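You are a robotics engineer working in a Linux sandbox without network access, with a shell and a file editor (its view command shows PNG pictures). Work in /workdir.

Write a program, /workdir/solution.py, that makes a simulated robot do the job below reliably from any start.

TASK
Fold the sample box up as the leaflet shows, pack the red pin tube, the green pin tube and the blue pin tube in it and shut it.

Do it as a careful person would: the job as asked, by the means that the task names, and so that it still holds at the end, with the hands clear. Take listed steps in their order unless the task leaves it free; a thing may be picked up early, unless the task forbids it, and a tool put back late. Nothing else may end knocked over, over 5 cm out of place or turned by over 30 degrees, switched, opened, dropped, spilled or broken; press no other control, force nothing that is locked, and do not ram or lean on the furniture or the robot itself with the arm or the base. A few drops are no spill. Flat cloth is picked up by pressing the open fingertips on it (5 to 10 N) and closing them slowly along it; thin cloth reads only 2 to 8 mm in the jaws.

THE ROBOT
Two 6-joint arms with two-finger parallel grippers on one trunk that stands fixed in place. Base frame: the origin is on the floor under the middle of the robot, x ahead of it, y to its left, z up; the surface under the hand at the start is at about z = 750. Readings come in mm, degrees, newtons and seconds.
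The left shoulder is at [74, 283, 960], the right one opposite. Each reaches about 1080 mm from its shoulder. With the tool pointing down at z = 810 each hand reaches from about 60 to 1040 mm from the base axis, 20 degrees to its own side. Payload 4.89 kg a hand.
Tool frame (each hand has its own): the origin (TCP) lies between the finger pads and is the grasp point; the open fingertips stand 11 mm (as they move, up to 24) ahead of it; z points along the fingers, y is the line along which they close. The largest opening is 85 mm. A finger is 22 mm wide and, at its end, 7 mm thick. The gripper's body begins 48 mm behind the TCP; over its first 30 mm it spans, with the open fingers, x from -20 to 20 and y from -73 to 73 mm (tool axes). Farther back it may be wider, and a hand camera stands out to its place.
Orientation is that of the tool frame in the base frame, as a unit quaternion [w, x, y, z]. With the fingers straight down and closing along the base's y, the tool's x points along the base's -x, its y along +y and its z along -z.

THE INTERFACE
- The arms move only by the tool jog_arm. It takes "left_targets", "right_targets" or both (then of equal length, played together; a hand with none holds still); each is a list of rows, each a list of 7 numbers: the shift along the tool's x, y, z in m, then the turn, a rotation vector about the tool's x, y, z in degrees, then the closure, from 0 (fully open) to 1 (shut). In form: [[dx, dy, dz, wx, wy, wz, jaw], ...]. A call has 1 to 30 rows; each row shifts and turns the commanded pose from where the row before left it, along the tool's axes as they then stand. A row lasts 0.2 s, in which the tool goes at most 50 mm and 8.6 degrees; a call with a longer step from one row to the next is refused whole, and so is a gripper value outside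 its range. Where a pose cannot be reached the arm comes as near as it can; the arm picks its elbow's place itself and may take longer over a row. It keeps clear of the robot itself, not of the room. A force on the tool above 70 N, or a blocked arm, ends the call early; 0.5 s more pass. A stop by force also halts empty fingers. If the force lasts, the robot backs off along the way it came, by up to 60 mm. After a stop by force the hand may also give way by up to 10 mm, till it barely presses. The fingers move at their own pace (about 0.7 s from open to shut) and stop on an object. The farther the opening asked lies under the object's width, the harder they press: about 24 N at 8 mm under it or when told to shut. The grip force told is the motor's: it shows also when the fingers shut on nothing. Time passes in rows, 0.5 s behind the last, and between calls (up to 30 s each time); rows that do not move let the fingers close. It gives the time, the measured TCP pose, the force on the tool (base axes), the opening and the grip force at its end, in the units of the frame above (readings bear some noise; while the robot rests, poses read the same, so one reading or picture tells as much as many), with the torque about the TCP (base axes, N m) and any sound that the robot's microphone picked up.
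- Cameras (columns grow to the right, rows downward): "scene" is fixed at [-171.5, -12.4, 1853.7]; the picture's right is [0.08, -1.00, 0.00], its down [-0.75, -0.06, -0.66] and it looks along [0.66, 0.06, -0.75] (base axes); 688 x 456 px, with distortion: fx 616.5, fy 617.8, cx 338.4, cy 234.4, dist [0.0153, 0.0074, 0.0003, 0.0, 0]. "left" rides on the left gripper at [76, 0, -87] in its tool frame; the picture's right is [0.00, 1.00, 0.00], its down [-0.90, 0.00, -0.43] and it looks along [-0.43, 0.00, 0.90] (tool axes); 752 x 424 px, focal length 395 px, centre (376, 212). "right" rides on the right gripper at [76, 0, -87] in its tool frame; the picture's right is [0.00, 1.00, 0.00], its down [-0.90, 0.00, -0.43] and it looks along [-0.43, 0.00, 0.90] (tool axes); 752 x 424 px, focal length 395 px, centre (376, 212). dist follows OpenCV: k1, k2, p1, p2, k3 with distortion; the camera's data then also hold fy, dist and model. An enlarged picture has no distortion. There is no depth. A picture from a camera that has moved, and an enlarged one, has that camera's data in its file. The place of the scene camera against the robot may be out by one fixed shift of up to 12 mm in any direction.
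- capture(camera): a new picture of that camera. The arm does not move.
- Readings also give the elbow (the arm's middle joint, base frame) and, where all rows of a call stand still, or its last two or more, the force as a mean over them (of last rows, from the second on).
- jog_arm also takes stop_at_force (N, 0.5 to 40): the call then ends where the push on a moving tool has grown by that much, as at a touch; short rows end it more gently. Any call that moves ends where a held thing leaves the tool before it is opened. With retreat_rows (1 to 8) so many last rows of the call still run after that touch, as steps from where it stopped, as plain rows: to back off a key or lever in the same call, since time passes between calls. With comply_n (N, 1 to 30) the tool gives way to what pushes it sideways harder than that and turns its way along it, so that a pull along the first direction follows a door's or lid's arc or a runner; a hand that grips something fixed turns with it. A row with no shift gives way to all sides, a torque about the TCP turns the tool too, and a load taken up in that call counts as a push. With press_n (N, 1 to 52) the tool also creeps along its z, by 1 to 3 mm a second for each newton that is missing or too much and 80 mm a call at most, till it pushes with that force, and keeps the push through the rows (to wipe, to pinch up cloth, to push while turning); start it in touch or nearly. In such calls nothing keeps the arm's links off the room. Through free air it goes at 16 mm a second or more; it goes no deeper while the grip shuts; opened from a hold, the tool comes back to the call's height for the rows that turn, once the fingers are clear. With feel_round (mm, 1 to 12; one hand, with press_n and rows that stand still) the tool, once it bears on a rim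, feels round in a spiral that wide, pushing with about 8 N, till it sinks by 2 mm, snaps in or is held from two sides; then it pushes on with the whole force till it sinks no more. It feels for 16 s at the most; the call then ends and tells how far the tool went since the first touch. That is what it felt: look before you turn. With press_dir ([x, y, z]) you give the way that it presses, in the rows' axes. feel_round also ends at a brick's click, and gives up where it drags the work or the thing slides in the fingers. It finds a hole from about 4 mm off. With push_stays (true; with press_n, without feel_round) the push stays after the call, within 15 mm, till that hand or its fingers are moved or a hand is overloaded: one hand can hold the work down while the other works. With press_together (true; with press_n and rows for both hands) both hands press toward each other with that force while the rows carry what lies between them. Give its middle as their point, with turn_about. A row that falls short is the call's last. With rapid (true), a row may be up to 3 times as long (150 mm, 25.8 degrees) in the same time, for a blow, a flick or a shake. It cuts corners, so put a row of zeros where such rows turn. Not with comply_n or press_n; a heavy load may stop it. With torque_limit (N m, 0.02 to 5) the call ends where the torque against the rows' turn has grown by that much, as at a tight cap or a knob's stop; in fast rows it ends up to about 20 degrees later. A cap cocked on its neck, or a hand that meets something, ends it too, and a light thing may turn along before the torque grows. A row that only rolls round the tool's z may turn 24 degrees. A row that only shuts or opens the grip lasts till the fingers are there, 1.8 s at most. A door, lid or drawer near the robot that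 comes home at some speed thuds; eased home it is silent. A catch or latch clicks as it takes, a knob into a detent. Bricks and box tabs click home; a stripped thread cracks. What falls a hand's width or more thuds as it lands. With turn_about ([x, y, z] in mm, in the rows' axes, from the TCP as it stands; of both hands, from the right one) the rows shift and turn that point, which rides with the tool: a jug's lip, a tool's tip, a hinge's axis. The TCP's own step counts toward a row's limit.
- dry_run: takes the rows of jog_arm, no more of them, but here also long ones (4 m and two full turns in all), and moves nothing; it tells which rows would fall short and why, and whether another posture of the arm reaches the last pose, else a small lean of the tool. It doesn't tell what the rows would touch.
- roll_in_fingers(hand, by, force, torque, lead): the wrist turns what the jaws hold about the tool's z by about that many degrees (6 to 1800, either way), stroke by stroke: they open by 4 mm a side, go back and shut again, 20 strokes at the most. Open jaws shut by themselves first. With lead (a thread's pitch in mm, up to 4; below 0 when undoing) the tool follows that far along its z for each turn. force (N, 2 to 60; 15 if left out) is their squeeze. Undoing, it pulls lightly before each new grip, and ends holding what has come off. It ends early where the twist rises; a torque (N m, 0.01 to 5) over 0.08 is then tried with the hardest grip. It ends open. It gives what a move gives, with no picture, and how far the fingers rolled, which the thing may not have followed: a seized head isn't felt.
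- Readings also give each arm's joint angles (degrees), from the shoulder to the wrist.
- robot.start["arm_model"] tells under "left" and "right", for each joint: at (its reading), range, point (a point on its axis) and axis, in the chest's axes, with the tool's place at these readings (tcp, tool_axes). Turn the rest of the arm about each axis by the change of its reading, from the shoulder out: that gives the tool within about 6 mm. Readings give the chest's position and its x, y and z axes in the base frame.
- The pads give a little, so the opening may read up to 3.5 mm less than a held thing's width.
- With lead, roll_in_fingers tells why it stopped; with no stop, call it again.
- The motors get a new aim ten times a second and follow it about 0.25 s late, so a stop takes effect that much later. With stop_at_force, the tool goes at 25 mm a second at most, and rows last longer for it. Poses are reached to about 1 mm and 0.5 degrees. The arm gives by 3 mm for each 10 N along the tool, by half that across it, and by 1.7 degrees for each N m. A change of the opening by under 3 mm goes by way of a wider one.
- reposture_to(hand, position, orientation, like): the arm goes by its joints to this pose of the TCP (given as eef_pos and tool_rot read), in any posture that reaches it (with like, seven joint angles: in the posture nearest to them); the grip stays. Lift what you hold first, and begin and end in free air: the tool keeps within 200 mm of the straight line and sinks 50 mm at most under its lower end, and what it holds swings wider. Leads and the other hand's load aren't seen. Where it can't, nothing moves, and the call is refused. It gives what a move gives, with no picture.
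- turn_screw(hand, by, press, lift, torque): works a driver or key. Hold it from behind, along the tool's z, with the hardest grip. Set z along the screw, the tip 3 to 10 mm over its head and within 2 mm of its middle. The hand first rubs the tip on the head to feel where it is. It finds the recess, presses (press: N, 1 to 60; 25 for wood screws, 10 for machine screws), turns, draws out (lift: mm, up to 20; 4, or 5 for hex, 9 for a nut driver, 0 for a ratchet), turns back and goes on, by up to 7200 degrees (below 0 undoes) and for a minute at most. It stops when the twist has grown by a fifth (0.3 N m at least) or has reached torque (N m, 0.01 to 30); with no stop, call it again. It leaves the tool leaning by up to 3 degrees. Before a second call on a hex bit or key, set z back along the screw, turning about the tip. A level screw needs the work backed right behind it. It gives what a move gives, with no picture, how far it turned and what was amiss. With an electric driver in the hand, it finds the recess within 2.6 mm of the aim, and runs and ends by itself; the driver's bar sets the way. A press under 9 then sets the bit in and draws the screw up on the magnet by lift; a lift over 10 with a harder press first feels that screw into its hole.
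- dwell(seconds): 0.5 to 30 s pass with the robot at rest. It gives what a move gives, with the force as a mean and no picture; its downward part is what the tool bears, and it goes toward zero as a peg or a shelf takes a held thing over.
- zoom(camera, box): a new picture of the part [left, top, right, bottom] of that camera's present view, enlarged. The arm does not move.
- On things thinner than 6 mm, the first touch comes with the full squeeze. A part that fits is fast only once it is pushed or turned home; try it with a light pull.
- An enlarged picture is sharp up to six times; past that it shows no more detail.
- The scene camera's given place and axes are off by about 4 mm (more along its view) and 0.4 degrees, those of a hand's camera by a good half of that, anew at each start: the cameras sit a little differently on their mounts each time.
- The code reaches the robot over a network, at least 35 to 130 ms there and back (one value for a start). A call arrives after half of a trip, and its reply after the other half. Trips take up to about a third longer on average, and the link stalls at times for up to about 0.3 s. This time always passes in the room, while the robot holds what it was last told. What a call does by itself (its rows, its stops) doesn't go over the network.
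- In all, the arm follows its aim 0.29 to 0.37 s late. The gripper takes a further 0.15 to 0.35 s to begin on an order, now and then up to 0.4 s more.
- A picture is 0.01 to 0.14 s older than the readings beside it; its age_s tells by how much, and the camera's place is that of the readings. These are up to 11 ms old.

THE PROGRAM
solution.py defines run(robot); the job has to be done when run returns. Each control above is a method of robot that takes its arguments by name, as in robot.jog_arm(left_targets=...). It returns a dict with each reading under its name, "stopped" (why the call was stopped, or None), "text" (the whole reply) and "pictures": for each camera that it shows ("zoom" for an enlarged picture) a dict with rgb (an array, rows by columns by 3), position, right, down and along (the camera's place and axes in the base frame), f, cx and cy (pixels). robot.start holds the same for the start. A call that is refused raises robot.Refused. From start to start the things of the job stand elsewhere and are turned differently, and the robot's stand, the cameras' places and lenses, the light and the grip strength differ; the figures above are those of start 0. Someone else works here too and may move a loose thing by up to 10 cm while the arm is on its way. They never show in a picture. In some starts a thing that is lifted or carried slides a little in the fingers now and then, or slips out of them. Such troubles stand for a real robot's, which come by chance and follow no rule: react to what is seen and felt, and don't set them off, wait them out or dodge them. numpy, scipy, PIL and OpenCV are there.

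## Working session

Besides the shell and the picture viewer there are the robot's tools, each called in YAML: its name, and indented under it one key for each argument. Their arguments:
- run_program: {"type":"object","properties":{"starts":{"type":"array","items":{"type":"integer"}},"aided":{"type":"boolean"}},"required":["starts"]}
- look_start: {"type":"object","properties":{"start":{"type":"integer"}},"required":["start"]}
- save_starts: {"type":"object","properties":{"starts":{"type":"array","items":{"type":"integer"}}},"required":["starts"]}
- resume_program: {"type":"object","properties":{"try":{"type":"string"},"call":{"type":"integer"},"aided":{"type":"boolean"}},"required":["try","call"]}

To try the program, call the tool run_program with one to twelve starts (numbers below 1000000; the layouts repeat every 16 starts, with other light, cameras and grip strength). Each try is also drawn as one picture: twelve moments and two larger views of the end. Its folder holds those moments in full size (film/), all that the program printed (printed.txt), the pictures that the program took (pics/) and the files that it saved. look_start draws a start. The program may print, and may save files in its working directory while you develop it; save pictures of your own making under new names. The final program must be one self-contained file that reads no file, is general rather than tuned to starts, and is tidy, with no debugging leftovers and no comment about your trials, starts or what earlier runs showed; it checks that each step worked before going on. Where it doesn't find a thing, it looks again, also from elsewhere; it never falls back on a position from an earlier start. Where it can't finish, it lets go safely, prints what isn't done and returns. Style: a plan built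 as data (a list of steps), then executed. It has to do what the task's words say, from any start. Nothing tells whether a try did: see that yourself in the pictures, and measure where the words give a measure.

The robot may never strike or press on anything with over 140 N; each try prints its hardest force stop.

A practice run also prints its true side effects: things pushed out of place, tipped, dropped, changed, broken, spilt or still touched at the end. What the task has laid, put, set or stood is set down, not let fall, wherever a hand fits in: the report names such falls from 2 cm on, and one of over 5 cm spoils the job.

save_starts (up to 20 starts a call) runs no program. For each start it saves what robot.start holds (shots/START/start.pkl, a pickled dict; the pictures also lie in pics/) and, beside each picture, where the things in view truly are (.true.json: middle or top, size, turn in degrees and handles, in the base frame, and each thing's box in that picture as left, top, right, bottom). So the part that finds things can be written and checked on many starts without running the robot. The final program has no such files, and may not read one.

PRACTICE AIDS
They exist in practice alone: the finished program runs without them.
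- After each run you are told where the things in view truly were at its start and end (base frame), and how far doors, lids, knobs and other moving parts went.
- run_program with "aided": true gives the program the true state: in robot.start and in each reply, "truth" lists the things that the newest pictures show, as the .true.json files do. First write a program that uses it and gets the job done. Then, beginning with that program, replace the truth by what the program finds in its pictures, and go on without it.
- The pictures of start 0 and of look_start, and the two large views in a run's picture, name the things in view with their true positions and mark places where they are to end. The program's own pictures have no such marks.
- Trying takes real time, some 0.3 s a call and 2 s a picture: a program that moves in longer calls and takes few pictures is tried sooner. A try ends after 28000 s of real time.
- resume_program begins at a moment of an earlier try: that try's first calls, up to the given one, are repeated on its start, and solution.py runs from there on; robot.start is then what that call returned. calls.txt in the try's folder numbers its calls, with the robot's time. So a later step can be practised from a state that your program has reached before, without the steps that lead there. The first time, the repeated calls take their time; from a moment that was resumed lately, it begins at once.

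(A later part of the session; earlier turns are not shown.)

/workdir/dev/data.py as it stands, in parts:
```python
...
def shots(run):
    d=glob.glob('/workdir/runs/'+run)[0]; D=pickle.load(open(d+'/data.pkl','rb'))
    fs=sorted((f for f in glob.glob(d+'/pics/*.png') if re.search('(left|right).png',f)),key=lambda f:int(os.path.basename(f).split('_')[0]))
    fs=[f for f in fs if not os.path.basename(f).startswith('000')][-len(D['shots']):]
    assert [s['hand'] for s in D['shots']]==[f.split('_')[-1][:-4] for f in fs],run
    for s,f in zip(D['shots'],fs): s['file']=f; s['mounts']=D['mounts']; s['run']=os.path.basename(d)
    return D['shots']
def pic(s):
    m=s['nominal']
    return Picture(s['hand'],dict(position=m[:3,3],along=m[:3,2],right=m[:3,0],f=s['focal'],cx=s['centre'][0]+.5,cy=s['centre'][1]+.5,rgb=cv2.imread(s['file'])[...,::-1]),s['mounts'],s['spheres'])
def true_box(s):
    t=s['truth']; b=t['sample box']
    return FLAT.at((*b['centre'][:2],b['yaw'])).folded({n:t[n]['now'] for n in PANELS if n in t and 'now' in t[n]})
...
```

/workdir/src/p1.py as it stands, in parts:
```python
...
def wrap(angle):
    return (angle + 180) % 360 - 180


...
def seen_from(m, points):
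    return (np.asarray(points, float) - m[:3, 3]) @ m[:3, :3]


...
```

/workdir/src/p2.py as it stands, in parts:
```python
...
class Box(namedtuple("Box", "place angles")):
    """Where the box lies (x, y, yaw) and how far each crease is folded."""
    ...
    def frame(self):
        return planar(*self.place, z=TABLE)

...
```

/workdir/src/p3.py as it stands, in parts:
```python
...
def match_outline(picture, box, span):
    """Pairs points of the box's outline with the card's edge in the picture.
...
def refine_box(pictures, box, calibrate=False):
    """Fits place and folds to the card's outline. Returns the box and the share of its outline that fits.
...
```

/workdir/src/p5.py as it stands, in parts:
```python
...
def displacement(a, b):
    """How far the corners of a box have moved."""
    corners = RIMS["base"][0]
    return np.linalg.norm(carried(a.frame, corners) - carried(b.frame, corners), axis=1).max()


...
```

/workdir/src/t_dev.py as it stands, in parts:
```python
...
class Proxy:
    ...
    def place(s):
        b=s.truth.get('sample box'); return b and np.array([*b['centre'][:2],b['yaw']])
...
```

```bash
cd /workdir; sed -n 371,720p src/p5.py; cat src/t_dev.py
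```

```text
            crosswise = abs(m[:3, 2] @ self.box.frame[:3, 1])
            return min(self.freedom(hand, [(m, 0), (lifted(m, 50), 0)]), 20) - 30 * crosswise

        return max((self.box.frame @ m for m, _ in leaning_poses([(-76, RIDGE, RIM + 5)], (32,))), key=merit)

    # moving the box

    def reach(self, box, needs):
        return min(max(posture(hand, box.frame @ pose((x, y, 24), DOWN)).reach for hand in hands)
                   for hands, x, y in needs.points)

    def work_yaw(self, needs):
        """The lid points to the left along the leaflet's foot, as far as the wrists allow."""
        return min(bearing(self.leaflet.frame[:2, 0]) - 90, needs.yaw)

    def stations(self, needs):
        """Places for the box in front of the leaflet, the handiest first."""
        (right, _), (left, front) = self.table.min(0), self.table.max(0)
        yaw = self.work_yaw(needs)
        grid = itertools.product(np.arange(right + 110, left - 110, 15), np.arange(180, max(front - 85, 181), 20))
        boxes = [(self.box.at((*carried(self.leaflet.frame, (u, v, 0))[:2], yaw)), u, v) for u, v in grid]
        boxes.sort(key=lambda item: 0.1 * (abs(item[2] - 245) - item[1]) - min(self.reach(item[0], needs), 50))
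        return [box for box, _, _ in boxes]

    def at_station(self, needs):
        _, distance, _ = seen_from(self.leaflet.frame, self.box.frame[:3, 3])
        return abs(wrap(self.box.place[2] - self.work_yaw(needs))) < 10 and distance > 172 and self.reach(self.box, needs) > 10

    def journey(self, goal, turn):
        """Places of the box on its way to the goal, kept off the leaflet while it turns."""
        boxes = []
        for share in np.linspace(0, 1, 6 + int(abs(turn) / 6)):
            middle = self.box.middle + (goal.middle - self.box.middle) * min(1, 2 * share)
            box = self.box.centred(middle, self.box.place[2] + turn * share)
            lack = min(20, 100 * share) - seen_from(self.leaflet.frame, box.points())[:, 1].min()
            boxes.append(box.centred(middle + self.leaflet.frame[:3, 1] * max(0, lack) * (share > 0), box.place[2]))
        return boxes

    def haul(self, goal, grips):
        """The hand, grip and journey with the most spare that take the box to the goal by one of its walls."""
        turn, options = wrap(goal.place[2] - self.box.place[2]), []
        for turn in [turn] + [turn - 360 * np.sign(turn)] * int(abs(turn) > 110):
            boxes = self.journey(goal, turn)
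            for hand, grip, roll in itertools.product(SIGN, grips, ROLLS):
                path = [(box.frame @ grip @ roll, 35) for box in boxes]
                spare = self.spare(hand, placed(path[:1], pose(UP * 60)) + path)[0]
                options.append((min(spare, 30) - 0.01 * abs(turn), hand, grip @ roll, boxes))
        return max(options, key=lambda option: option[0])

    def drag(self, hand, grip, boxes, gap, lift):
        self.step_aside(OTHER[hand])
        self.land(hand, boxes[0].frame @ grip, gap + 22)
        self.arms.grip(hand, gap)
        self.box = boxes[-1]
        self.follow({hand: [(lifted(box.frame @ grip, lift), gap) for box in boxes] + [(self.box.frame @ grip, gap)]},
                    15, 6)
        self.arms.grip(hand, gap + 18)
        self.release(hand, 50)

    def bring_blank(self, attempt):
        grips = [PANELS[name].hinge @ with_point_at((1, 0, 14), axes_of(-UP, Y_AXIS), TIP)
                 for name in self.sides if self.angle(name) > 65]
        for goal in self.stations(TRAY_REACH)[:60]:
            spare, hand, grip, boxes = self.haul(goal, grips)
            zone = np.vstack([box.points() for box in boxes] + [carried(goal.frame, FINGER_ROOM)])
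            if spare > LEAST_SPARE and self.parking(zone) is not None:
                if not self.clear_away(zone):
                    self.drag(hand, grip, boxes, 0, 2)
                return
        raise Trouble("there is no room to work on the blank")

    def bring_tray(self, attempt):
        grips = [with_point_at((0, RIDGE, 27), DOWN, TIP)]
        for goal in self.stations(LID_REACH)[:20]:
            spare, hand, grip, boxes = self.haul(goal, grips)
            if spare > LEAST_SPARE:
                return self.drag(hand, grip, boxes, 7, 0)
        raise Trouble("there is no room to work on the lid")

    # tubes

    def parking(self, zone):
        """New places for the tubes that lie in a zone, or None if the table has no room for them."""
        zone, places, moves = cKDTree(zone[:, :2]), dict(self.tubes), {}
        in_the_way = [colour for colour, tube in places.items()
                      if zone.query(carried(tube, TUBE_LINE)[:, :2])[0].min() < 28]
        if not in_the_way:
            return moves
        grid = itertools.product(*(np.arange(a, b, 12) for a, b in zip(self.table.min(0), self.table.max(0))), (0, 90))
        spots = [self.leaflet.frame @ spot for spot in itertools.starmap(planar, grid)
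                 if self.on_table(carried(spot, TUBE_LINE[1:-1])[:, :2], 12).all()]
        lines = np.array([carried(spot, TUBE_LINE) for spot in spots])
        rooms = zone.query(lines[..., :2], distance_upper_bound=200)[0].min(1).clip(0, 120)
        off_card = cKDTree(self.box.points()).query(lines, distance_upper_bound=20)[0].min(1) > 20
        for colour in in_the_way:
            others = cKDTree(np.vstack([carried(m, TUBE_LINE) for c, m in places.items() if c != colour] + [UP]))
            free = np.flatnonzero((rooms > 38) & off_card & (others.query(lines)[0].min(1) > 43))
            free = sorted(free, key=lambda i: 0.3 * distance_between(spots[i], places[colour]) - rooms[i])
            spot = next((spots[i] for i in free if self.leaflet.clearance(np.c_[lines[i], np.zeros(17)]) > 40
                         and self.carrier(places[colour], spots[i])[0] > 15), None)
            if spot is None:
                return None
            places[colour] = moves[colour] = spot
        return moves

    def clear_away(self, zone):
        """Moves the tubes out of a zone. Returns whether there were any."""
        moves = self.parking(zone)
        if moves is None:
            raise Trouble("there is no room to lay the tubes aside")
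        for colour, spot in moves.items():
            self.carry(colour, spot, spot, 36)
        return bool(moves)

    def carrier(self, tube, place):
        """The spare, hand and grip with which a tube is best taken to a place."""
        options = []
        for hand, roll in itertools.product(SIGN, ROLLS):
            ends = [self.spare(hand, [(lifted(m @ TUBE_GRIP @ roll, z), 40) for z in (0, 90)])[0]
                    for m in (tube, place, place @ ROLLS[1])]
            twist = abs(posture(hand, tube @ TUBE_GRIP @ roll).roll)
            options.append((min(ends[0], max(ends[1:]), 40) - 0.01 * twist, hand, TUBE_GRIP @ roll))
        return max(options, key=lambda option: option[0] - 3 * SIGN[option[1]])

    def inspect(self, hand, colour):
        """Looks at a tube from close above, following it if it is not where it was."""
        for attempt in range(6):
            if colour not in self.tubes:
                self.spot_tubes(self.overview(attempt))
                continue
            tube = self.tubes.pop(colour)
            hovers = [lifted(tube @ TUBE_GRIP @ roll @ pose(X_AXIS * 25), 90) for roll in ROLLS]
            self.step_aside(OTHER[hand])
            self.go(hand, min(hovers, key=lambda m: abs(posture(hand, m).roll)), OPEN)
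            picture = self.picture(hand)
            sighting = find_tube(picture, colour)
            if sighting and cKDTree(self.box.points()).query(sighting[0][:3, 3])[0] < 8:
                sighting = find_tube(picture, colour, TABLE + CARD)
            if sighting:
                self.tubes[colour] = sighting[0]
                if distance_between(sighting[0], tube) < 15:
                    return picture
        raise Trouble(f"the {colour} tube is not found")

    def pick(self, colour, place):
        hand = self.carrier(self.tubes[colour], place)[1] if colour in self.tubes else "right"
        self.inspect(hand, colour)
        tube = self.tubes[colour]
        spare, hand, grip = self.carrier(tube, place)
        if spare < 0:
            raise Trouble(f"the {colour} tube is out of reach")
        self.step_aside(OTHER[hand])
        self.land(hand, tube @ grip, 36 if tube[2, 3] == TABLE else 24, 30)
        self.arms.grip(hand, 0)
        self.carrying = True
        self.follow({hand: [(lifted(tube @ grip, TABLE + CARRY - tube[2, 3]), 0)] * 2}, 10)
        if not self.holds_tube(hand):
            raise Trouble(f"the {colour} tube is not in the hand")
        return hand, grip

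    def holds_tube(self, hand):
        return self.carrying and self.arms.gap[hand] == 0 and abs(self.arms.opening(hand) - TUBE_WIDTH) < 5

    def hover(self, hand, grip, place):
        """Takes a held tube to above a place. Returns which way round it will lie there."""
        def merit(roll):
            m = place @ roll @ grip
            twist = posture(hand, m).roll - posture(hand, self.arms.aim[hand]).roll
            return min(self.spare(hand, [(m, 24)])[0], 15) - 0.01 * abs(twist)

        roll = max(ROLLS, key=merit)
        above = lifted(place @ roll @ grip, TABLE + CARRY - place[2, 3])
        self.go(hand, above, 0, above[2, 3], carrying=True)
        if not self.holds_tube(hand):
            raise Trouble("a tube slipped out of the hand")
        return roll

    def lower(self, hand, goal):
        self.follow({hand: [(lifted(goal, (self.arms.aim[hand] - goal)[2, 3]), 0)]})
        self.arms.move({hand: [(lifted(goal, -0.5), 0)]}, 5, stop_at_force=8)
        if self.arms.measured(hand)[2, 3] > goal[2, 3] + 12:
            raise Trouble("a tube met something on its way down")

    def carry(self, colour, landing, place, gap):
        """Lowers a tube at the landing and slides it to its place, or else takes it back. Returns a picture of it."""
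        hand, grip = self.pick(colour, place)
        try:
            roll, shift = self.hover(hand, grip, landing), np.eye(4)
            if place[2, 3] > TABLE:
                shift = self.confirm(hand).frame @ np.linalg.inv(self.box.frame)
            self.lower(hand, shift @ landing @ roll @ grip)
        except Trouble:
            if self.holds_tube(hand):
                self.hover(hand, grip, self.tubes[colour])
            raise
        self.tubes[colour] = shift @ place @ roll
        self.follow({hand: [(self.tubes[colour] @ grip, 0)] * 2}, 4)
        self.arms.grip(hand, gap)
        self.carrying = False
        self.release(hand, 50)
        return self.inspect(hand, colour)

    def pack(self, colour, attempt):
        self.packed.pop(colour, None)
        picture = self.carry(colour, *(self.box.frame @ planar(0, y, z=CARD) for y in LANES[colour]), 28)
        into_box = np.linalg.inv(refine_box([picture], self.box)[0].frame)
        sightings = {other: find_tube(picture, other, TABLE + CARD) for other in (*self.packed, colour)}
        self.packed.update({other: into_box @ sighting[0] for other, sighting in sightings.items() if sighting})

    def is_packed(self, colour):
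        """The tube lies on the base, clear of where the wings and the flap will come."""
        if colour not in self.packed:
            return False
        x, y, _ = carried(self.packed[colour], TUBE_LINE).T
        return abs(x).max() < TUBE_LENGTH / 2 + 4.5 and -31 < y.min() and y.max() < HALF_WIDTH - TUBE_WIDTH / 2

    # the lid

    def shut_lid(self, attempt):
        if self.angle("back wall", "lid") < 150:
            return self.tuck_lid()
        touch = self.box.frame @ standing(np.array([0, -35, RIM + 1]), DOWN)
        hand = max(SIGN, key=lambda side: posture(side, touch).reach)
        touch = touch @ self.best_roll(hand, [(touch, 0)])
        self.go(hand, lifted(touch, 55), 0)
        self.expect({"back wall": 87, "lid": 95})
        self.arms.move({hand: [(touch, 0)]}, 4, stop_at_force=12)
        self.arms.wait(15)
        self.release(hand)

    def tuck_lid(self):
        """One hand holds the lid ajar, the other bends the flap in behind the front wall, and both go down."""
        stroke = bring_lid_over()
        rear, roll = self.pin(stroke)
        front, hinge = OTHER[rear], self.box.frame @ BACK

        def lid(*path):
            return placed(path, hinge, roll)

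        def flap(*path):
            return placed(path, hinge, front_roll)

        self.follow({rear: placed(stroke.legs[0], self.box.frame, roll)}, 15)
        self.release(front, 25)
        self.arms.shift(front, -80 * hinge[:3, 0], 25)
        self.follow({rear: lid(tip_lid(90, 46, 70), tip_lid(90, 56, 70), straddle_lid(27, 3), straddle_lid(20))})
        self.expect({"back wall": 90, "lid": 70})
        front_roll = self.best_roll(front, placed([bend_flap(14, 110)], hinge))
        self.land(front, *flap(bend_flap(22, 45, (-25, 10)))[0], 20)
        self.follow({front: flap(*(bend_flap(22, angle) for angle in (45, 55, 70, 85, 95, 110, 110)))}, 5)
        self.expect({"back wall": 88, "lid": 92, "flap": 88})
        self.follow({rear: lid(straddle_lid(16), straddle_lid(10), straddle_lid(10), straddle_lid(3)),
                     front: flap(bend_flap(19, 110), bend_flap(14, 110), bend_flap(14, 110),
                                 bend_flap(14, 110, (-4, 0)))}, 3, 2)
        self.follow({front: flap(bend_flap(14, 110, (-30, 3)))}, 5)
        self.follow({rear: lid(straddle_lid(-3))}, 3, 2)
        self.arms.wait(10)
        self.follow({rear: [(self.arms.aim[rear] @ pose(UP * -back), OPEN) for back in (15, 30)]}, 3)
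        self.engaged.clear()
        self.step_aside(rear)

    def is_shut(self):
        """The lid can only stay level with its wings and flap inside."""
        return self.angle("back wall") > 78 and self.angle("back wall", "lid") > 176

    # letting go

    def let_go(self):
        """Sets down what a hand holds and takes both hands clear of the work."""
        for hand in SIGN:
            aim = self.arms.aim[hand]
            if self.holds_tube(hand):
                self.arms.move({hand: [(lifted(aim, TABLE + (TUBE_GRIP - aim)[2, 3]), 0)]}, 5, stop_at_force=8)
                self.arms.grip(hand, TUBE_WIDTH + 8)
            elif self.arms.opening(hand) > self.arms.gap[hand] + 1:
                self.arms.grip(hand, max(50, self.arms.opening(hand)))
        for hand in sorted(SIGN, key=lambda hand: -self.arms.aim[hand][2, 3]):
            if self.arms.aim[hand][2, 3] < self.safe_height():
                self.release(hand, 50)
        self.carrying = False
        self.engaged.clear()
        for hand in (*SIGN, *SIGN):
            with suppress(Trouble):
                self.step_aside(hand)


Step = namedtuple("Step", "name action done tries if_needed", defaults=(3, False))


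def build_plan(job):
    """Each step's action is given the number of its attempt and is repeated until its check holds."""
    def folded(least, *names):
        return lambda: job.angle(*names) >= least

    def side(index, which):
        return Step(f"fold up the {which} side", partial(job.fold_side, index),
                    lambda: job.angle(job.sides[index]) >= 76)

    def lid_panel(name, top, dwell, rest, least):
        def fold(attempt):
            more = attempt * (job.angle(name) > rest / 2)
            job.perform(crease(name, job.angle(name), min(180, top + 10 * more), dwell + 3 * more, rest, attempt))

        return Step(f"fold up the {name}", fold, folded(least, name), 4)

    return [
        Step("find the blank, the leaflet and the tubes", job.survey, job.surveyed),
        Step("feel how far the table reaches", job.feel_table, job.surveyed),
        side(0, "first"),
        Step("lay the blank within reach of both hands", job.bring_blank, partial(job.at_station, TRAY_REACH), 6, True),
        side(1, "second"),
        *(Step(f"fold in the {name}", partial(job.fold_ear, name), folded(65, name))
          for name in PANELS if name.endswith("ear")),
        *(Step(f"straighten the {name}", lambda n, name=name: job.perform(straighten(name, 2 + n)),
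               folded(76, name)) for name in job.sides),
        Step("stand the front wall up", lambda n: job.perform(raise_front_wall(*job.front_wall(), n)),
             folded(20, "front wall")),
        Step("roll the front wall over the ears and lock its tabs", job.lock_front_wall, job.is_locked, 5),
        *(Step(f"pack the {colour} pin tube", partial(job.pack, colour), partial(job.is_packed, colour), 5)
          for colour in COLOURS),
        Step("bring the lid within reach of both hands", job.bring_tray, partial(job.at_station, LID_REACH), 3, True),
        lid_panel("left wing", 180, 1, 95, 88),
        lid_panel("right wing", 180, 1, 95, 88),
        lid_panel("flap", 108, 0, 52, 42),
        Step("raise the lid", lambda n: job.perform(raise_lid()), folded(45, "back wall", "lid")),
        Step("shut the lid with its wings and flap inside", job.shut_lid, job.is_shut, 4)]


def carry_out(job, step):
    for attempt in range(step.tries):
        if (attempt or step.if_needed) and job.box_seen and step.done():
            return True
        for action in (partial(step.action, attempt), job.look):
            try:
                action()
            except (Trouble, job.robot.Refused) as trouble:
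                print(f"{step.name}: {trouble}")
                job.let_go()
    return job.box_seen and step.done()


def run(robot):
    job = Job(robot)
    plan = build_plan(job)
    while plan and carry_out(job, plan[0]):
        print("done:", plan.pop(0).name)
    for step in plan:
        print("not done:", step.name)
    job.let_go()


import pickle,sys,time,traceback
np.set_printoptions(precision=1, suppress=True, linewidth=200)
SHORT=lambda n:''.join(w[0] for w in n.split()).upper()
def brief(a): return ' '.join(f'{SHORT(n)}{v:.0f}' for n,v in a.items() if abs(v)>1.5)
class Proxy:
    def __init__(s,r): s.r=r; s.dry=0; s.n=RESUME['call'] if RESUME else 0; s.Refused=r.Refused; s.start=r.start; s.truth={}; s.fresh={}; s.t=0; s.when={}
    def __getattr__(s,name):
        def call(**kw):
            s.n+=1; r=getattr(s.r,name)(**kw); s.t=r.get('time') or s.t
            if r.get('truth') is not None and r.get('pictures'):
                s.fresh={t['name'].replace('sample box ','').replace('lid wing','wing').replace('lid flap','flap'):t for t in r['truth']}; s.truth.update(s.fresh); s.when.update(dict.fromkeys(s.fresh,s.n))
            if name=='dry_run':
                if 'meet' in r['text']: print('   dry',s.n,r['text'][:150].replace('\n',' '))
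                s.dry=1; return r
            if r.get('stopped'): print('   !',s.n,r['stopped'][:110],[r.get(h+'_force') for h in SIGN])
            for l in r['text'].splitlines():
                if l.startswith('heard') or 'short' in l and 'joints allow' not in l: print('   >',s.n,l[:150])
            return r
        return call
    def angles(s): return {n:s.truth[n]['now'] for n in PANELS if n in s.truth and 'now' in s.truth[n] and s.when[n]>=s.n-1}
    def place(s):
        b=s.truth.get('sample box'); return b and np.array([*b['centre'][:2],b['yaw']])
_Job=Job
class Job(_Job):
    shots=[]; states=[]
    def picture(s,hand):
        p=super().picture(hand); r=s.robot
        s.shots.append(dict(call=r.n,hand=hand,nominal=p.nominal,focal=p.focal,centre=p.centre,spheres=np.vstack([s.arms.spheres(h) for h in SIGN]),aim=dict(s.arms.aim),gap=dict(s.arms.gap),truth=dict(r.truth),fresh=list(r.fresh),box=s.box and tuple(s.box),why=sys._getframe(1).f_code.co_name+'/'+sys._getframe(2).f_code.co_name,step=STEP[0]))
        return p
    def peek(s,tag='',half=170):
        r=s.robot
        if not hasattr(s,'sc'): s.sc=r.capture(camera='scene')['pictures']['scene']
        p=s.sc; d=s.box.frame[:3,3]+UP*30-p['position']; z=d@p['along']; u=p['f']*(d@p['right'])/z+p['cx']; v=p['f']*(d@p['down'])/z+p['cy']; w=p['f']*half/z
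        r.zoom(camera='scene',box=[int(max(0,u-w)),int(max(0,v-w*.66)),int(min(687,u+w)),int(min(455,v+w*.66))])
        print('   peek',r.n,tag,brief({n:v for n,v in r.angles().items() if n in r.fresh}),r.place()-s.box.place,[s.arms.force(h).round().tolist() for h in SIGN],[s.arms.opening(h) for h in SIGN])
    def locate(s,pictures):
        r=s.robot
        if TRUE_FOLDS: s.box=s.box.folded({n:(v if abs(v)>1.5 else 0) for n,v in r.angles().items()})
        t0=time.process_time(); ok=super().locate(pictures)
        print(f'   look {r.n} t{r.t:.0f}',ok,s.box.place,brief(s.box.angles),f'cpu{time.process_time()-t0:.1f}')
        if r.truth: print('      err',wrap(s.box.place-r.place()),' '.join(f'{SHORT(n)}{v:.0f}({s.box.angles[n]-v:+.0f})' for n,v in r.angles().items() if abs(s.box.angles[n]-v)>4))
        return ok
    def follow(s,paths,step=8,turn=8):
        if not (PEEK and STEP[0].startswith(tuple(PEEK.split(',')))): return super().follow(paths,step,turn)
        n=max(map(len,paths.values()))
        if n<16 and "stand" in STEP[0] or n<3: super().follow(paths,step,turn); return s.peek()
        k=4 if n>20 else 2
        for i in range(0,n,k): super().follow({h:p[i:i+k] or p[-1:] for h,p in paths.items()},step,turn); s.peek(f'{i+k}/{n}')
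    def cast(s,stroke):
        c=super().cast(stroke)
        if c.worker: print('   cast',round(c.score),c.worker,seen_from(s.box.frame,carried(c.hold,TIP)).round(),'lean',round(wrap(bearing(-c.hold[:2,2])-s.box.place[2])),round(np.degrees(np.arccos(-c.hold[2,2]))))
        return c
    def inspect(s,hand,colour):
        p=super().inspect(hand,colour); m=s.tubes[colour]; t=s.robot.truth.get(colour+' pin tube')
        print('   tube',s.robot.n,colour,m[:3,3],round(bearing(m[:2,0])),'in box',seen_from(s.box.frame,m[:3,3])[:2],t and ('err',seen_from(m,t['centre']),round(wrap(bearing(m[:2,0])-t['yaw']+180),1)))
        return p
    def ridge_pose(s,hand):
        m=super().ridge_pose(hand); print('   ridge',s.robot.n,'opening',s.arms.opening(OTHER[hand]),seen_from(s.box.frame,carried(m,TIP)).round(),round(s.freedom(hand,[(m,0)]))); return m
    def holds_tube(s,h):
        x=super().holds_tube(h); s.width=s.arms.opening(h) if x else getattr(s,'width',0); return x
    def pack(s,c,n):
        super().pack(c,n); t=s.robot.truth; print('   packed',s.width,[(k[0],m[:2,3],t and seen_from(planar(*s.robot.place()),t[k+' pin tube']['centre'])[:2]) for k,m in s.packed.items()])
STEP=['']
_carry=carry_out
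def carry_out(job,step):
    STEP[0]=step.name
    if RESUME and not RESUME.get('on'):
        if step.name!=RESUME['step']: return True
        RESUME['on']=True; st=pickle.loads(RESUME['state'])
        job.mounts.update(st['mounts']); job.box=Box(*st['box']); job.leaflet=Leaflet.__new__(Leaflet); job.leaflet.__dict__=st['leaflet']; job.__dict__.update(st['rest']); job.box_seen=True
    if STOP and step.name.startswith(STOP): raise SystemExit
    print('##',job.robot.n,step.name)
    if job.leaflet: job.states.append(dict(call=job.robot.n,step=step.name,state=pickle.dumps(dict(mounts=job.mounts,box=tuple(job.box),leaflet=job.leaflet.__dict__,rest={k:v for k,v in job.__dict__.items() if k not in ('robot','arms','mounts','box','leaflet','sc')}))))
    JOB[:]=[job]
    return _carry(job,step)
_run=run; JOB=[]
def run(robot):
    out=sys.stdout; sys.stdout=open('log.txt','w')
    try: _run(Proxy(robot))
    except SystemExit: pass
    except Exception: print(traceback.format_exc())
    sys.stdout.close(); sys.stdout=out
    pickle.dump(dict(shots=Job.shots,states=Job.states,mounts=JOB and JOB[0].mounts),open('data.pkl','wb'))
```

```bash
cd /workdir/dev; ls ../runs | tail -12; for s in 14 16; do echo == $s; ./l 053_start$s* "pack the red" | cut -c1-170 ; done
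```

```text
051_start4
051_start7
051_start8
051_start9
052_start12
053_start12
053_start13
053_start14
053_start16
053_start17
053_start7
053_start9
== 14

## 397 pack the red pin tube
 tube 402 red [707.6 -173.7 750 ] 128 in box [110.9 -284.2] ('err', ([-1.1, -1 , 10 ]), (0.3))
 tube 418 red [681.7 159.8 753 ] 165 in box [-0.9 31 ] ('err', ([-1.2, -0.5, 10 ]), (-0.4))
 packed 20.2 [('r', ([-1.1, 32.6]), ([-0.3, 32 ]))]
 look 426 t836 [674.5 129.8 -15.1] FW92 WT98 IW80 RS88 RFE84 RBE92 LS88 LFE84 LBE94 err [-0.5 0.8 -0.1] WT84(+14) IW95(-15) RFE90(-6) LFE90(-6)
## 426 pack the green pin tube
 tube 431 green [807 -199.4 750 ] -88 in box [213.8 -283.2] ('err', ([0.6, 1 , 10 ]), (0.4))
 tube 450 green [677.1 135.9 753 ] -15 in box [0.9 6.6] ('err', ([0.9, 0.4, 10 ]), (-0.3))
 packed 20.1 [('r', ([-1.6, 45.6]), ([-0.5, 44.4])), ('g', ([1.2, 8.1]), ([1.1, 7.5]))]
 look 458 t888 [674.5 129.8 -15.1] FW92 WT98 IW80 RS88 RFE84 RBE92 LS88 LFE84 LBE94 err [-0.5 0.8 -0.1] WT84(+14) IW95(-15) RFE90(-6) LFE90(-6) LBE79(+14)
## 458 pack the blue pin tube
 tube 463 blue [903.4 -98.3 750 ] 58 in box [280.6 -160.4] ('err', ([-0.3, -0.8, 10 ]), (0.0))
 ! 477 stopped in row 9 (right hand): the force on the tool changed by as much as was asked; the commanded pose now l [[-0.2, 0.0, 0.0], [-0.2, 1.1, 0.5]]
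 tube 484 blue [670.9 105.8 753 ] 165 in box [2.9 -24.1] ('err', ([-1 , -0.5, 10 ]), (0.1))
 packed 19.9 [('r', ([-1.8, 45.7]), ([-0.8, 45.3])), ('g', ([2.3, 18.1]), ([1.7, 17 ])), ('b', ([2.7, -19.4]), ([3.2, -19.8]))]
 look 492 t938 [673.7 126.8 -15 ] FW92 WT98 IW80 RS88 RFE84 RBE92 LS88 LFE84 LBE94 err [-0.3 0.8 -0 ] WT84(+14) IW95(-15) RFE90(-6) LFE90(-6) LBE79(+15)
## 492 bring the lid within reach of both hands
 look 507 t968 [674.9 -21.4 1.6] FW92 WT98 IW80 RS88 RFE84 RBE92 LS88 LFE84 LBE94 err [-1.1 0.6 -0.4] WT83(+14) IW95(-15) RFE90(-6) LFE90(-6) LBE79(+15)
## 507 fold up the left wing
 cast 46 left [30 155 5] lean -60 27
 look 541 t1035 [678.9 -21.6 1.4] FW92 WT98 IW80 RS88 RFE84 RBE92 LS88 LFE84 LBE94 LW95 cpu1.2 err [-1.1 0.4 -0.6] WT83(+14) IW96(-15) RFE90(-6) LFE90(-6) LBE79(+15)
## 541 fold up the right wing
 cast 39 left [-30 155 5] lean -120 27
 look 576 t1117 [678.2 -20.4 1.6] FW92 WT98 IW80 RS88 RFE84 RBE92 RW96 LS88 LFE84 LBE94 LW95 cpu1.5 err [-0.8 0.6 -0.4] WT83(+14) IW96(-15) RFE90(-6) LFE90(-6) LBE79(+15)
## 576 fold up the flap
 cast 42 left [0 126 6] lean -100 40
 look 605 t1185 [679.6 -22.8 1.5] FW92 WT98 IW80 F54 RS88 RFE84 RBE92 RW96 LS88 LFE84 LBE94 LW95 cpu1.9 err [-0.4 1.2 -0.5] WT83(+14) IW96(-15) RFE90(-6) LFE90(-6) LBE79(
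## 605 raise the lid
 cast 36 left [0 -53 44] lean -80 40
 look 632 t1242 [681 -23.7 1.6] FW92 WT98 IW80 BW9 L18 F60 RS88 RFE84 RBE92 RW98 LS88 LFE84 LBE94 LW96 cpu5.2 err [-1 1.3 -0.4] WT83(+14) IW96(-15) L23(-5) F50(+10) LFE89
 cast 36 left [0 -53 44] lean -80 40
 look 653 t1295 [682.2 -23.7 1.7] FW92 WT98 IW80 BW6 L31 F56 RS88 RFE84 RBE92 RW92 LS88 LFE84 LBE94 LW100 cpu4.6 err [-0.8 1.3 -0.3] WT83(+14) IW96(-15) F51(+5) LFE89(-5)
 cast 36 left [0 -53 44] lean -100 40
 look 674 t1347 [683.4 -23.7 1.9] FW92 WT98 IW80 BW9 L36 F46 RS88 RFE84 RBE92 RW98 LS88 LFE84 LBE94 LW98 cpu3.4 err [-0.6 1.3 -0.1] WT83(+14) IW96(-15) F51(-4) RW94(+4) L
## 674 shut the lid with its wings and flap inside
 cast 42 left [0 -53 44] lean -120 40
 look 710 t1430 [685.4 -63.9 1.9] FW92 WT98 IW80 BW10 L61 F56 RS88 RFE84 RBE92 RW96 LS88 LFE84 LBE94 LW94 cpu10.1 err [-0.6 1.1 -0.1] WT83(+14) IW96(-15) F51(+5) RFE89(-5
 cast 42 left [-0 -53 44] lean -120 40
 ! 729 stopped in row 4 (left hand): the held thing left the tool; the commanded pose is now the measured one [[0.0, 0.9, 2.0], [0.6, 0.5, 0.4]]
 look 749 t1521 [687.3 -96 2 ] FW92 WT98 IW80 BW8 L65 F56 RS88 RFE84 RBE92 RW96 LS88 LFE84 LBE94 LW98 cpu9.1 err [-0.7 1 0 ] WT83(+14) IW96(-15) F51(+5) RFE89(-5) LFE89(-
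 cast 42 left [0 -53 44] lean -120 40
 ! 770 stopped in row 5 (left hand): the held thing left the tool; the commanded pose is now the measured one [[0.1, -0.1, 1.0], [0.4, -0.4, 0.2]]
 look 788 t1609 [689.7 -133.6 1.8] FW92 WT98 IW80 BW9 L63 F58 RS88 RFE84 RBE92 RW96 LS88 LFE84 LBE94 LW98 cpu10.0 err [-0.3 1.4 -0.2] WT83(+14) IW96(-15) F51(+7) RFE89(-5
 cast 42 left [0 -53 44] lean -120 40
 ! 809 stopped in row 3 (left hand): the held thing left the tool; the commanded pose is now the measured one [[-0.5, 1.2, 2.8], [0.1, -0.6, -0.2]]
 look 825 t1697 [692 -168.4 2.2] FW92 WT98 IW80 BW6 L67 F40 RS88 RFE84 RBE92 RW100 LS88 LFE84 LBE94 LW96 cpu18.1 err [-0 1.6 0.2] WT83(+14) IW96(-16) L63(+4) F49(-9) RFE8
== 16

## 372 pack the red pin tube
 tube 377 red [452.8 -96.9 750 ] -121 in box [31.5 -323.8] ('err', ([-2.2, 0 , 10 ]), (-0.2))
 tube 396 red [708 149.7 753 ] -51 in box [0.7 29.7] ('err', ([-0.4, 1.6, 10 ]), (-0.1))
 packed 20.0 [('r', ([2 , 31.4]), ([1.7, 30.8]))]
 look 406 t809 [684.5 131.3 -51 ] FW93 WT75 IW100 RS86 RFE84 RBE92 LS88 LFE84 LBE92 err [0.5 -1.7 -0 ] WT83(-8) RFE90(-6) LFE90(-6)
## 406 pack the green pin tube
 tube 411 green [390.9 6.7 750 ] 40 in box [-87.8 -306.7] ('err', ([1.7, 0.3, 10 ]), (-0.3))
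 tube 427 green [688.4 137 753 ] -52 in box [-2 6.6] ('err', ([-0.4, 1 , 10 ]), (-0.5))
 packed 19.9 [('r', ([2.7, 45.7]), ([1.7, 45 ])), ('g', ([-1.1, 8.4]), ([-0.7, 7 ]))]
 look 435 t852 [684.5 131.7 -51 ] FW93 WT75 IW100 RS86 RFE84 RBE92 LS88 LFE84 LBE92 err [0.5 -1.3 0 ] WT83(-8) RFE90(-6) RBE81(+11) LFE90(-6) LBE80(+12)
## 435 pack the blue pin tube
 tube 440 blue [620 -139.8 750 ] 96 in box [170.3 -221 ] ('err', ([0.7, -1 , 10 ]), (0.6))
 tube 457 blue [663.1 112.8 753 ] 129 in box [1.2 -28.6] ('err', ([0.4, -1.5, 10 ]), (-0.1))
 packed 20.0 [('r', ([3.9, 46 ]), ([1.7, 45 ])), ('g', ([1.4, 23.1]), ([-0.2, 22 ])), ('b', ([2.4, -21.6]), ([2.4, -22.5]))]
 look 467 t902 [680.3 128.4 -50.6] FW93 WT75 IW100 RS86 RFE84 RBE92 LS88 LFE84 LBE92 err [0.3 -1.6 0.4] WT83(-8) RFE90(-6) RBE81(+11) LFE90(-6) LBE79(+13)
## 467 bring the lid within reach of both hands
 look 486 t934 [584.8 53.9 -50.2] FW93 WT75 IW100 RS86 RFE84 RBE92 LS88 LFE84 LBE92 err [-0.2 -1.1 -0.2] WT81(-6) RFE90(-6) RBE80(+12) LFE90(-6) LBE79(+13)
## 486 fold up the left wing
 cast 46 left [30 155 4] lean -60 15
 look 513 t998 [589 50.6 -50 ] FW93 WT75 IW100 RS86 RFE84 RBE92 LS88 LFE84 LBE92 LW94 cpu1.8 err [-0 -1.4 0 ] WT81(-6) RFE90(-6) RBE80(+12) LFE90(-6) LBE79(+13)
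## 513 fold up the right wing
 cast 46 right [-30 155 4] lean 120 15
 look 539 t1063 [589.3 50.6 -49.9] FW93 WT75 IW100 RS86 RFE84 RBE92 RW98 LS88 LFE84 LBE92 LW94 cpu2.0 err [0.3 -1.4 0.1] WT81(-6) RFE90(-6) RBE80(+12) LFE90(-6) LBE79(+13
## 539 fold up the flap
 cast 42 left [0 126 6] lean -100 40
 look 568 t1134 [589.2 50.9 -50 ] FW93 WT75 IW100 F49 RS86 RFE84 RBE92 RW98 LS88 LFE84 LBE92 LW94 cpu2.3 err [0.2 -1.1 0 ] WT81(-6) RFE90(-6) RBE80(+12) LFE90(-6) LBE79(+
## 568 raise the lid
 cast 36 left [0 -53 44] lean -80 40
 look 591 t1195 [589.8 51 -49.8] FW93 WT75 IW100 BW6 L22 F53 RS86 RFE84 RBE92 RW100 LS88 LFE84 LBE92 LW94 cpu4.8 err [-0.2 -2 0.2] WT81(-6) RFE90(-6) LFE90(-6) LBE80(+12)
 cast 36 left [0 -53 44] lean -80 40
 look 618 t1262 [590.1 51.2 -49.8] FW93 WT75 IW100 BW4 L31 F49 RS86 RFE84 RBE92 RW97 LS88 LFE84 LBE92 LW94 cpu4.5 err [0.1 -1.8 0.2] WT81(-6) L26(+4) RFE90(-6) LFE89(-5) 
 cast 36 left [0 -53 44] lean -80 40
 look 643 t1327 [591 51 -49.6] FW93 WT75 IW100 BW9 L27 F56 RS86 RFE84 RBE92 RW97 LS88 LFE84 LBE92 LW94 cpu3.5 err [0 -2 0.4] WT80(-6) RFE90(-6) LFE90(-6) LBE80(+12)
```

```bash
cd /workdir/dev; ./l 053_start17 "straighten the left" | cut -c1-170; echo; ./l 053_start7 "stand the front" "pack the red" | cut -c1-170;  ./l 053_start7 "fold up the left wing" "fold up the flap" | cut -c1-170; ./l 053_start9 "pack the red" "pack the green"; for s in 9 12 14 16; do ./f 053_start$s "stand the front" "roll the"; done
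```

```text
## 278 straighten the left side
 cast 50 left [39 -0 4] lean 0 15
 look 300 t602 [692.4 125.8 -46.5] RS80 RFE84 RBE95 LS88 LFE86 LBE92 cpu3.7 err [0.4 -1.2 0.5] 
## 300 straighten the right side
 cast 50 right [-39 -0 4] lean 120 15
 look 328 t660 [692.4 125.7 -46.6] RS84 RFE86 RBE92 LS88 LFE86 LBE92 cpu2.1 err [0.4 -1.3 0.4] 
## 328 stand the front wall up
 cast 50 right [-0 15 4] lean 40 15
 look 356 t731 [695.6 127.8 -47.1] WT30 IW20 RS84 RFE86 RBE92 LS88 LFE86 LBE92 cpu4.1 err [0.6 -1.2 -0.1] WT1(+29) IW47(-28)
 cast 50 right [-0 15 4] lean 40 15
 look 382 t792 [696.4 127.4 -47.2] FW3 WT5 IW47 RS84 RFE86 RBE92 LS88 LFE86 LBE92 cpu2.5 err [0.4 -0.6 -0.2] 
 cast 50 right [-0 15 4] lean 40 15
 look 408 t848 [697.6 128 -47.3] FW6 WT-8 IW58 RS84 RFE86 RBE92 LS88 LFE86 LBE92 cpu2.7 err [0.6 -1 -0.3] WT2(-10) IW51(+8)


## 324 stand the front wall up
 cast 50 right [-0 15 4] lean 40 15
 look 350 t706 [694.2 125.5 -45.1] FW27 WT33 IW13 RS88 RFE84 RBE92 LS84 LFE86 LBE90 cpu3.9 err [0.2 1.5 -0.1] WT1(+31) IW44(-32)
## 350 roll the front wall over the ears and lock its tabs
 cast 35 right [-25 46 6] lean 120 40
 ! 363 stopped in row 26 (right hand): the held thing left the tool; the commanded pose is now the measured one [[-1.1, 1.3, 3.3], [-1.1, -1.7, 2.4]]
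 look 385 t768 [695.8 125.7 -44.8] FW48 WT24 IW37 RS88 RFE84 RBE92 LS84 LFE86 LBE90 cpu2.4 err [0.8 1.7 0.2] WT1(+22) IW60(-23)
 cast 35 right [-25 46 6] lean 120 40
 ridge 399 opening 9.1 [-76 -53 49] 21
 > 405 heard: click, click
 look 421 t846 [700.2 127.2 -44.8] FW90 WT100 IW76 RS88 RFE84 RBE92 LS84 LFE86 LBE90 cpu3.8 err [0.2 2.2 0.2] WT86(+15) IW93(-17) RFE90(-6) LS89(-5)
## 421 

## 528 fold up the left wing
 cast 46 left [30 155 4] lean -60 15
 look 556 t1083 [596.5 50.3 -44.7] FW90 WT100 IW76 RS88 RFE84 RBE92 LS84 LFE86 LBE90 LW96 cpu1.4 err [0.5 1.3 0.3] WT84(+17) IW95(-19) RFE90(-6) RBE73(+19) LS89(-5) LBE76
## 556 fold up the right wing
 cast 43 left [-30 155 5] lean -120 27
fold up the right wing: the box is not where it was
 look 582 t1130 [596.3 50.2 -44.7] FW90 WT100 IW76 RS88 RFE84 RBE92 LS84 LFE86 LBE90 LW96 err [0.3 1.2 0.3] WT84(+17) IW95(-19) RFE90(-6) RBE73(+19) LS89(-5) LBE76(+14)
 cast 43 left [-30 155 5] lean -120 27
 dry 594 left hand would fall short: row 5, 6, 7, 8, 9, 10, 11, 12 (row 5: the arm would meet the other arm; short by 12.0 mm and 4.0 degrees; another posture 
 dry 605 left hand would fall short: row 10, 11, 12, 13, 14 (row 10: the arm would meet the other arm; short by 6.0 mm and 2.0 degrees; another posture of the 
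 dry 608 left hand would fall short: row 8 (row 8: the arm would meet the other arm; short by 14.0 mm and 4.0 degrees; another posture of the arm reaches the l
 look 621 t1210 [593.7 53.9 -45 ] FW90 WT100 IW76 RS88 RFE84 RBE92 RW98 LS84 LFE86 LBE90 LW96 cpu1.9 err [0.7 1.9 -0 ] WT84(+17) IW95(-19) RFE90(-6) RBE73(+19) LS89(-5) L
## 621 

## 365 pack the red pin tube
 tube 370 red [640.5 -198.4 750 ] -138 in box [208.9 -258.2] ('err', ([-0.6, 0.1, 10 ]), (-0.2))
 tube 389 red [728.6 146.1 753 ] -49 in box [5 33.2] ('err', ([-1.1, 0.1, 10 ]), (-0.4))
 packed 19.9 [('r', ([4.7, 33.8]), ([4.8, 32.9]))]
 look 395 t805 [699.8 127.8 -49.3] FW92 WT75 IW100 RS88 RFE84 RBE94 LS90 LFE86 LBE94 err [-0.2 -1.2 -0.3] WT84(-9) IW95(+5) RFE90(-6)
 tube 400 red [728.5 146.3 753 ] -49 in box [4.6 33.8] ('err', ([-0.8, 0.1, 10 ]), (-0.4))
 tube 416 red [722.9 153.2 753 ] -50 in box [-4.2 34.1] ('err', ([-1.2, -0.2, 10 ]), (0.3))
 packed 19.9 [('r', ([-4.5, 33.9]), ([-4.4, 33 ]))]
 look 426 t848 [700 128.1 -49.3] FW92 WT75 IW100 RS88 RFE84 RBE94 LS90 LFE86 LBE94 err [-0 -0.9 -0.3] WT84(-9) IW95(+5) RFE90(-6)
## 426 

## 291 stand the front wall up
 cast 50 right [-0 15 4] lean 40 15
 look 321 t659 [695.5 128.9 -49.5] FW24 WT41 IW10 cpu3 err [0.5 -1.1 0.5] FW30(-6) WT1(+40) IW45(-35)
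## 321 

## 322 stand the front wall up
 cast 50 right [-0 15 4] lean 20 15
 look 350 t718 [645.4 24.3 -44.2] FW32 WT22 IW18 cpu4 err [-0.6 0.3 -0.2] WT1(+21) IW42(-24)
## 350 

## 317 stand the front wall up
 cast 50 right [-0 15 4] lean 20 15
 look 347 t705 [672.8 128.3 -15.2] FW28 WT25 IW23 cpu2.3 err [-0.2 0.3 -0.2] WT1(+23) IW43(-19)
## 347 

## 300 stand the front wall up
 cast 50 right [-0 15 4] lean 40 15
 look 332 t671 [684.6 133.2 -50.8] FW28 WT29 IW15 cpu2.4 err [0.6 -1.8 0.2] WT2(+27) IW44(-30)
## 332 
```

```bash
cd /workdir/dev; cat data.py ed.py fk; sed -n 1,200p fake.py
```

```text
import pickle,glob,sys,os,re,time
exec(''.join(open(f'/workdir/src/p{i}.py').read()+'\n' for i in range(1,6)))
np.set_printoptions(precision=1, suppress=True, linewidth=200)
SHORT=lambda n:''.join(w[0] for w in n.split()).upper()
def brief(a): return ' '.join(f'{SHORT(n)}{v:.0f}' for n,v in a.items() if abs(v)>1.5)
def shots(run):
    d=glob.glob('/workdir/runs/'+run)[0]; D=pickle.load(open(d+'/data.pkl','rb'))
    fs=sorted((f for f in glob.glob(d+'/pics/*.png') if re.search('(left|right).png',f)),key=lambda f:int(os.path.basename(f).split('_')[0]))
    fs=[f for f in fs if not os.path.basename(f).startswith('000')][-len(D['shots']):]
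    assert [s['hand'] for s in D['shots']]==[f.split('_')[-1][:-4] for f in fs],run
    for s,f in zip(D['shots'],fs): s['file']=f; s['mounts']=D['mounts']; s['run']=os.path.basename(d)
    return D['shots']
def pic(s):
    m=s['nominal']
    return Picture(s['hand'],dict(position=m[:3,3],along=m[:3,2],right=m[:3,0],f=s['focal'],cx=s['centre'][0]+.5,cy=s['centre'][1]+.5,rgb=cv2.imread(s['file'])[...,::-1]),s['mounts'],s['spheres'])
def true_box(s):
    t=s['truth']; b=t['sample box']
    return FLAT.at((*b['centre'][:2],b['yaw'])).folded({n:t[n]['now'] for n in PANELS if n in t and 'now' in t[n]})
def looks(run):
    S=[s for s in shots(run) if s['why'].startswith('look')]
    return list(zip(S[::2],S[1::2]))
def crop(p,box,s,draw=False,size=(400,300),sc=1.6):
    im=cv2.imread(s['file']); c=p.project(box.frame[:3,3]+box.frame[:3,1]*40+UP*20)
    M=np.array([[sc,0,size[0]/2-sc*c[0]],[0,sc,size[1]/2-sc*c[1]]]); im=cv2.warpAffine(im,M,size,flags=cv2.INTER_CUBIC)
    im=(255*(im/255.)**.8).astype(np.uint8)
    if draw:
        for f in box.faces()[1::2]: cv2.polylines(im,[np.int32((p.project(f)*sc+M[:,2])*16)],True,(0,255,0),1,cv2.LINE_AA,4)
    cv2.putText(im,f"{s['run']} {s['call']}",(3,12),0,.4,(0,255,255)); return im
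def sheet(ims,c=4):
    while len(ims)%c: ims.append(ims[0]*0)
    cv2.imwrite('/workdir/dev/v.png',np.vstack([np.hstack(ims[i:i+c]) for i in range(0,len(ims),c)]))
class FA:
    def spheres(s,h): return posture(h,s.aim[h],s.gap[h]).spheres
def job_at(run,step):
    D=pickle.load(open(glob.glob('/workdir/runs/'+run)[0]+'/data.pkl','rb')); st=pickle.loads(next(x for x in D['states'] if x['step'].startswith(step))['state'])
    job=Job.__new__(Job); job.mounts=st['mounts']; job.box=Box(*st['box']); job.leaflet=Leaflet.__new__(Leaflet); job.leaflet.__dict__=st['leaflet']; job.__dict__.update(st['rest']); job.arms=FA(); job.arms.aim=dict(ASIDE); job.arms.gap={h:0 for h in SIGN}; return job
def who(a,b):
    d=np.linalg.norm(a[:, None, :3] - b[None, :, :3], axis=2) - a[:, None, 3] - b[None, :, 3]; return round(d.min()),tuple(map(int,np.unravel_index(d.argmin(),d.shape)))
class F:
    def __init__(s,n): s.n=f'/workdir/src/{n}.py'; s.s=open(s.n).read()
    def __enter__(s): return s
    def __exit__(s,*a):
        if a[0] is None: open(s.n,'w').write(s.s)
    def r(s,a,b):
        assert a in s.s,a; s.s=s.s.replace(a,b)
    def b(s,a,b,new): i=s.s.index(a); j=s.s.index(b,i); s.s=s.s[:i]+new+s.s[j:]
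cd /workdir/dev; (python3 fake.py 0 1 2 3 4 5 6 7 > /tmp/f1 2>&1 &  python3 fake.py 8 9 10 11 12 13 14 15 > /tmp/f2 2>&1; wait); cat /tmp/f1 /tmp/f2 | sed -E 's/<<shut the lid with its wings and flap inside \[[0-9]+\. -3\.\]>>//; s/\.//g' | cut -c1-330
import sys,pickle,glob,os,time,json
exec(''.join(open(f'/workdir/src/p{i}.py').read() for i in range(1,6)))
from lay import layout
np.set_printoptions(precision=0, suppress=True, linewidth=200)
LF=pickle.load(open('leaflets.pkl','rb')) if os.path.exists('leaflets.pkl') else {}
class Fake:
    class Refused(Exception): pass
    def __init__(s):
        s.m={'left':pose((685,349,1077),axes_of(-UP,-X_AXIS)),'right':pose((556,-219,1037),axes_of(-UP,-X_AXIS))}; s.g=dict(left=85,right=85); s.t=0; s.n=0; s.worst=[99,99]
    def reading(s):
        r=dict(text='',stopped=None); s.n+=1
        for h in SIGN:
            q=Rotation.from_matrix(s.m[h][:3,:3]).as_quat(); r.update({h+'_eef_pos':s.m[h][:3,3].copy(),h+'_tool_rot':[q[3],*q[:3]],h+'_finger_gap':s.g[h],h+'_force':[0,0,30]})
        return r
    def dry_run(s,**k): return dict(text='')
    def dwell(s,seconds): s.t+=seconds; return s.reading()
    def jog_arm(s,left_targets=None,right_targets=None,**kw):
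        T={h:t for h,t in (('left',left_targets),('right',right_targets)) if t}
        for i in range(len(left_targets or right_targets)):
            for h,t in T.items():
                r=np.array(t[i]); assert np.linalg.norm(r[:3])<=.05 and np.linalg.norm(r[3:6])<=8.6
                s.m[h]=s.m[h]@pose(r[:3]*1000,spin(r[3:6])); s.m[h][2,3]=max(s.m[h][2,3],773 if kw.get('stop_at_force')==5 else 0); s.g[h]=85*(1-r[6])
            if i%2==0:
                P=[posture(h,s.m[h],s.g[h]) for h in SIGN]; s.worst=np.minimum(s.worst,[min(p.margin for p in P),clearance(P[0].spheres,P[1].spheres)])
            s.t+=.2
        s.t+=.6; return s.reading()
_J=Job
refine_box=lambda p,b:(b,1)
find_tube=lambda p,c,z:(job.tubes[c],0)
class Job(_J):
    def look(s): s.box_seen=True; s.picture=lambda h:None; s.locate=lambda p:True; s.spot_tubes=lambda p:None; return super().look()
    def confirm(s,*a): return s.box
    def touches(s,p): super().touches(p); LOG.append('T%d'%seen_from(s.leaflet.frame,p)[0]); return True
    def ridge_pose(s,h): m=super().ridge_pose(h); LOG.append('ridge%d/%d'%(seen_from(s.box.frame,m[:3,3])[0],s.freedom(h,[(m,0)]))); return m
    def picture(s,h): pass
    def holds_tube(s,h): return True
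    def is_locked(s): return True
    def survey(s,n):
        s.overview(0); b=T['sample box']; s.box=FLAT.at((*b['centre'][:2],b['yaw']))
        s.tubes={c:planar(*T[c+' pin tube']['centre'][:2],T[c+' pin tube']['yaw']+180,TABLE) if c+' pin tube' in T else planar(450,-200,0,TABLE) for c in COLOURS}
        s.leaflet=Leaflet.__new__(Leaflet); s.leaflet.__dict__=LF[S]
        foot = [(x * s.leaflet.half, -s.leaflet.DEPTH / 2, 0) for x in (-1, 1)]
        s.table = np.vstack([foot, seen_from(s.leaflet.frame, s.things())])[:, :2]
    def inspect(s,h,c): return s.tubes[c]
    def in_hand(s,hand,colour,grip): return grip
    def cast(s,st):
        c=super().cast(st); LOG.append(f"{c.worker and c.worker[0].upper()}{c.score:.0f}"); return c
    def drag(s,h,g,b,*a): LOG.append(f'drag {h[0]} {b[-1].place}'); super().drag(h,g,b,*a)
    def pick(s,c,*a): r=super().pick(c,*a); LOG.append('p'+r[0][0]); return r
for S in (map(int,sys.argv[1:]) if sys.argv[1:] else sorted(LF)):
    if S not in LF: continue
    T=layout(S); r=Fake(); job=Job(r); LOG=[]; t0=time.time()
    for st in build_plan(job):
        r.worst=[99,99]; ok=carry_out(job,st)
        if min(r.worst)<0: LOG.append(f'<<{st.name} {r.worst}>>')
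        if not ok: LOG.append('FAILED '+st.name); break
    print(S,' '.join(LOG),f'| t{r.t:.0f} n{r.n} cpu{time.time()-t0:.0f}')
```

```bash
cd /workdir/dev; cat > c1.py <<'E'
exec(open('data.py').read())
for run in ['053_start7','053_start9','053_start12','053_start14','053_start16']:
    print(run)
    for s in shots(run):
        if s['why'].startswith('confirm'):
            b=Box(*s['box']); nb,sh=refine_box([pic(s)],b); t=true_box(s)
            e=lambda x:np.r_[seen_from(t.frame,x.frame[:3,3])[:2],wrap(x.place[2]-t.place[2])]
            if 'pack' in s['step'] or displacement(nb,t)>3 or sh<.7: print('  ',s['step'][:24].ljust(24),s['hand'][0],'prior',e(b),'seen',e(nb),'share %.2f'%sh,'n',match_outline(pic(s),nb,3)[3])
E
python3 c1.py
```

```text
053_start7
   pack the red pin tube    l prior [-1.4  1.7  0.2] seen [-2.9 -0.8  0.1] share 0.89 n 58
   pack the green pin tube  r prior [-0.7  1.   0.1] seen [-3.5 -1.   0.1] share 0.79 n 64
   pack the blue pin tube   r prior [-0.8  1.   0.2] seen [ 1.2 -0.6  0.1] share 0.89 n 69
   fold up the right wing   l prior [-0.6  1.3  0.3] seen [-0.4  0.1  0.6] share 0.48 n 133
   fold up the right wing   l prior [-0.7  1.   0.3] seen [-1.2  0.2  0.3] share 0.60 n 130
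053_start9
   pack the red pin tube    l prior [ 0.7 -0.3 -0.3] seen [ 2.4 -1.4 -0.4] share 0.92 n 89
   pack the red pin tube    l prior [ 0.8 -0.9 -0.3] seen [-1.5 -0.8 -0.4] share 1.00 n 82
   pack the green pin tube  r prior [ 0.6 -0.6 -0.3] seen [ 3.4 -3.1 -0.3] share 0.79 n 68
   pack the blue pin tube   r prior [ 1.3 -1.2 -0.4] seen [ 3.9 -3.9 -0.4] share 0.86 n 72
053_start12
   pack the red pin tube    r prior [-0.6  0.3 -0.4] seen [-2.1  0.5 -0.4] share 0.97 n 96
   pack the green pin tube  r prior [-0.9  0.5 -0.4] seen [-1.8  0.3 -0.4] share 0.85 n 72
   pack the blue pin tube   r prior [-0.4  0.5 -0.3] seen [-1.4  0.1 -0.4] share 0.88 n 67
053_start14
   pack the red pin tube    r prior [-0.6  0.5 -0.1] seen [-3.2 -1.4 -0.2] share 0.87 n 73
   pack the green pin tube  r prior [-0.7  0.6 -0.1] seen [-0.  -0.2 -0.1] share 0.81 n 60
   pack the blue pin tube   r prior [-0.7  0.6 -0.1] seen [-0.2 -0.1 -0.1] share 0.89 n 63
053_start16
   pack the red pin tube    r prior [ 1.5 -0.5  0. ] seen [ 3.2 -3.  -0.1] share 0.95 n 84
   pack the green pin tube  r prior [ 1.6 -0.6 -0. ] seen [-1.6 -2.1 -0.2] share 0.84 n 71
   pack the blue pin tube   r prior [ 1.3 -0.4  0. ] seen [ 2.6 -3.2 -0.1] share 0.87 n 58
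```

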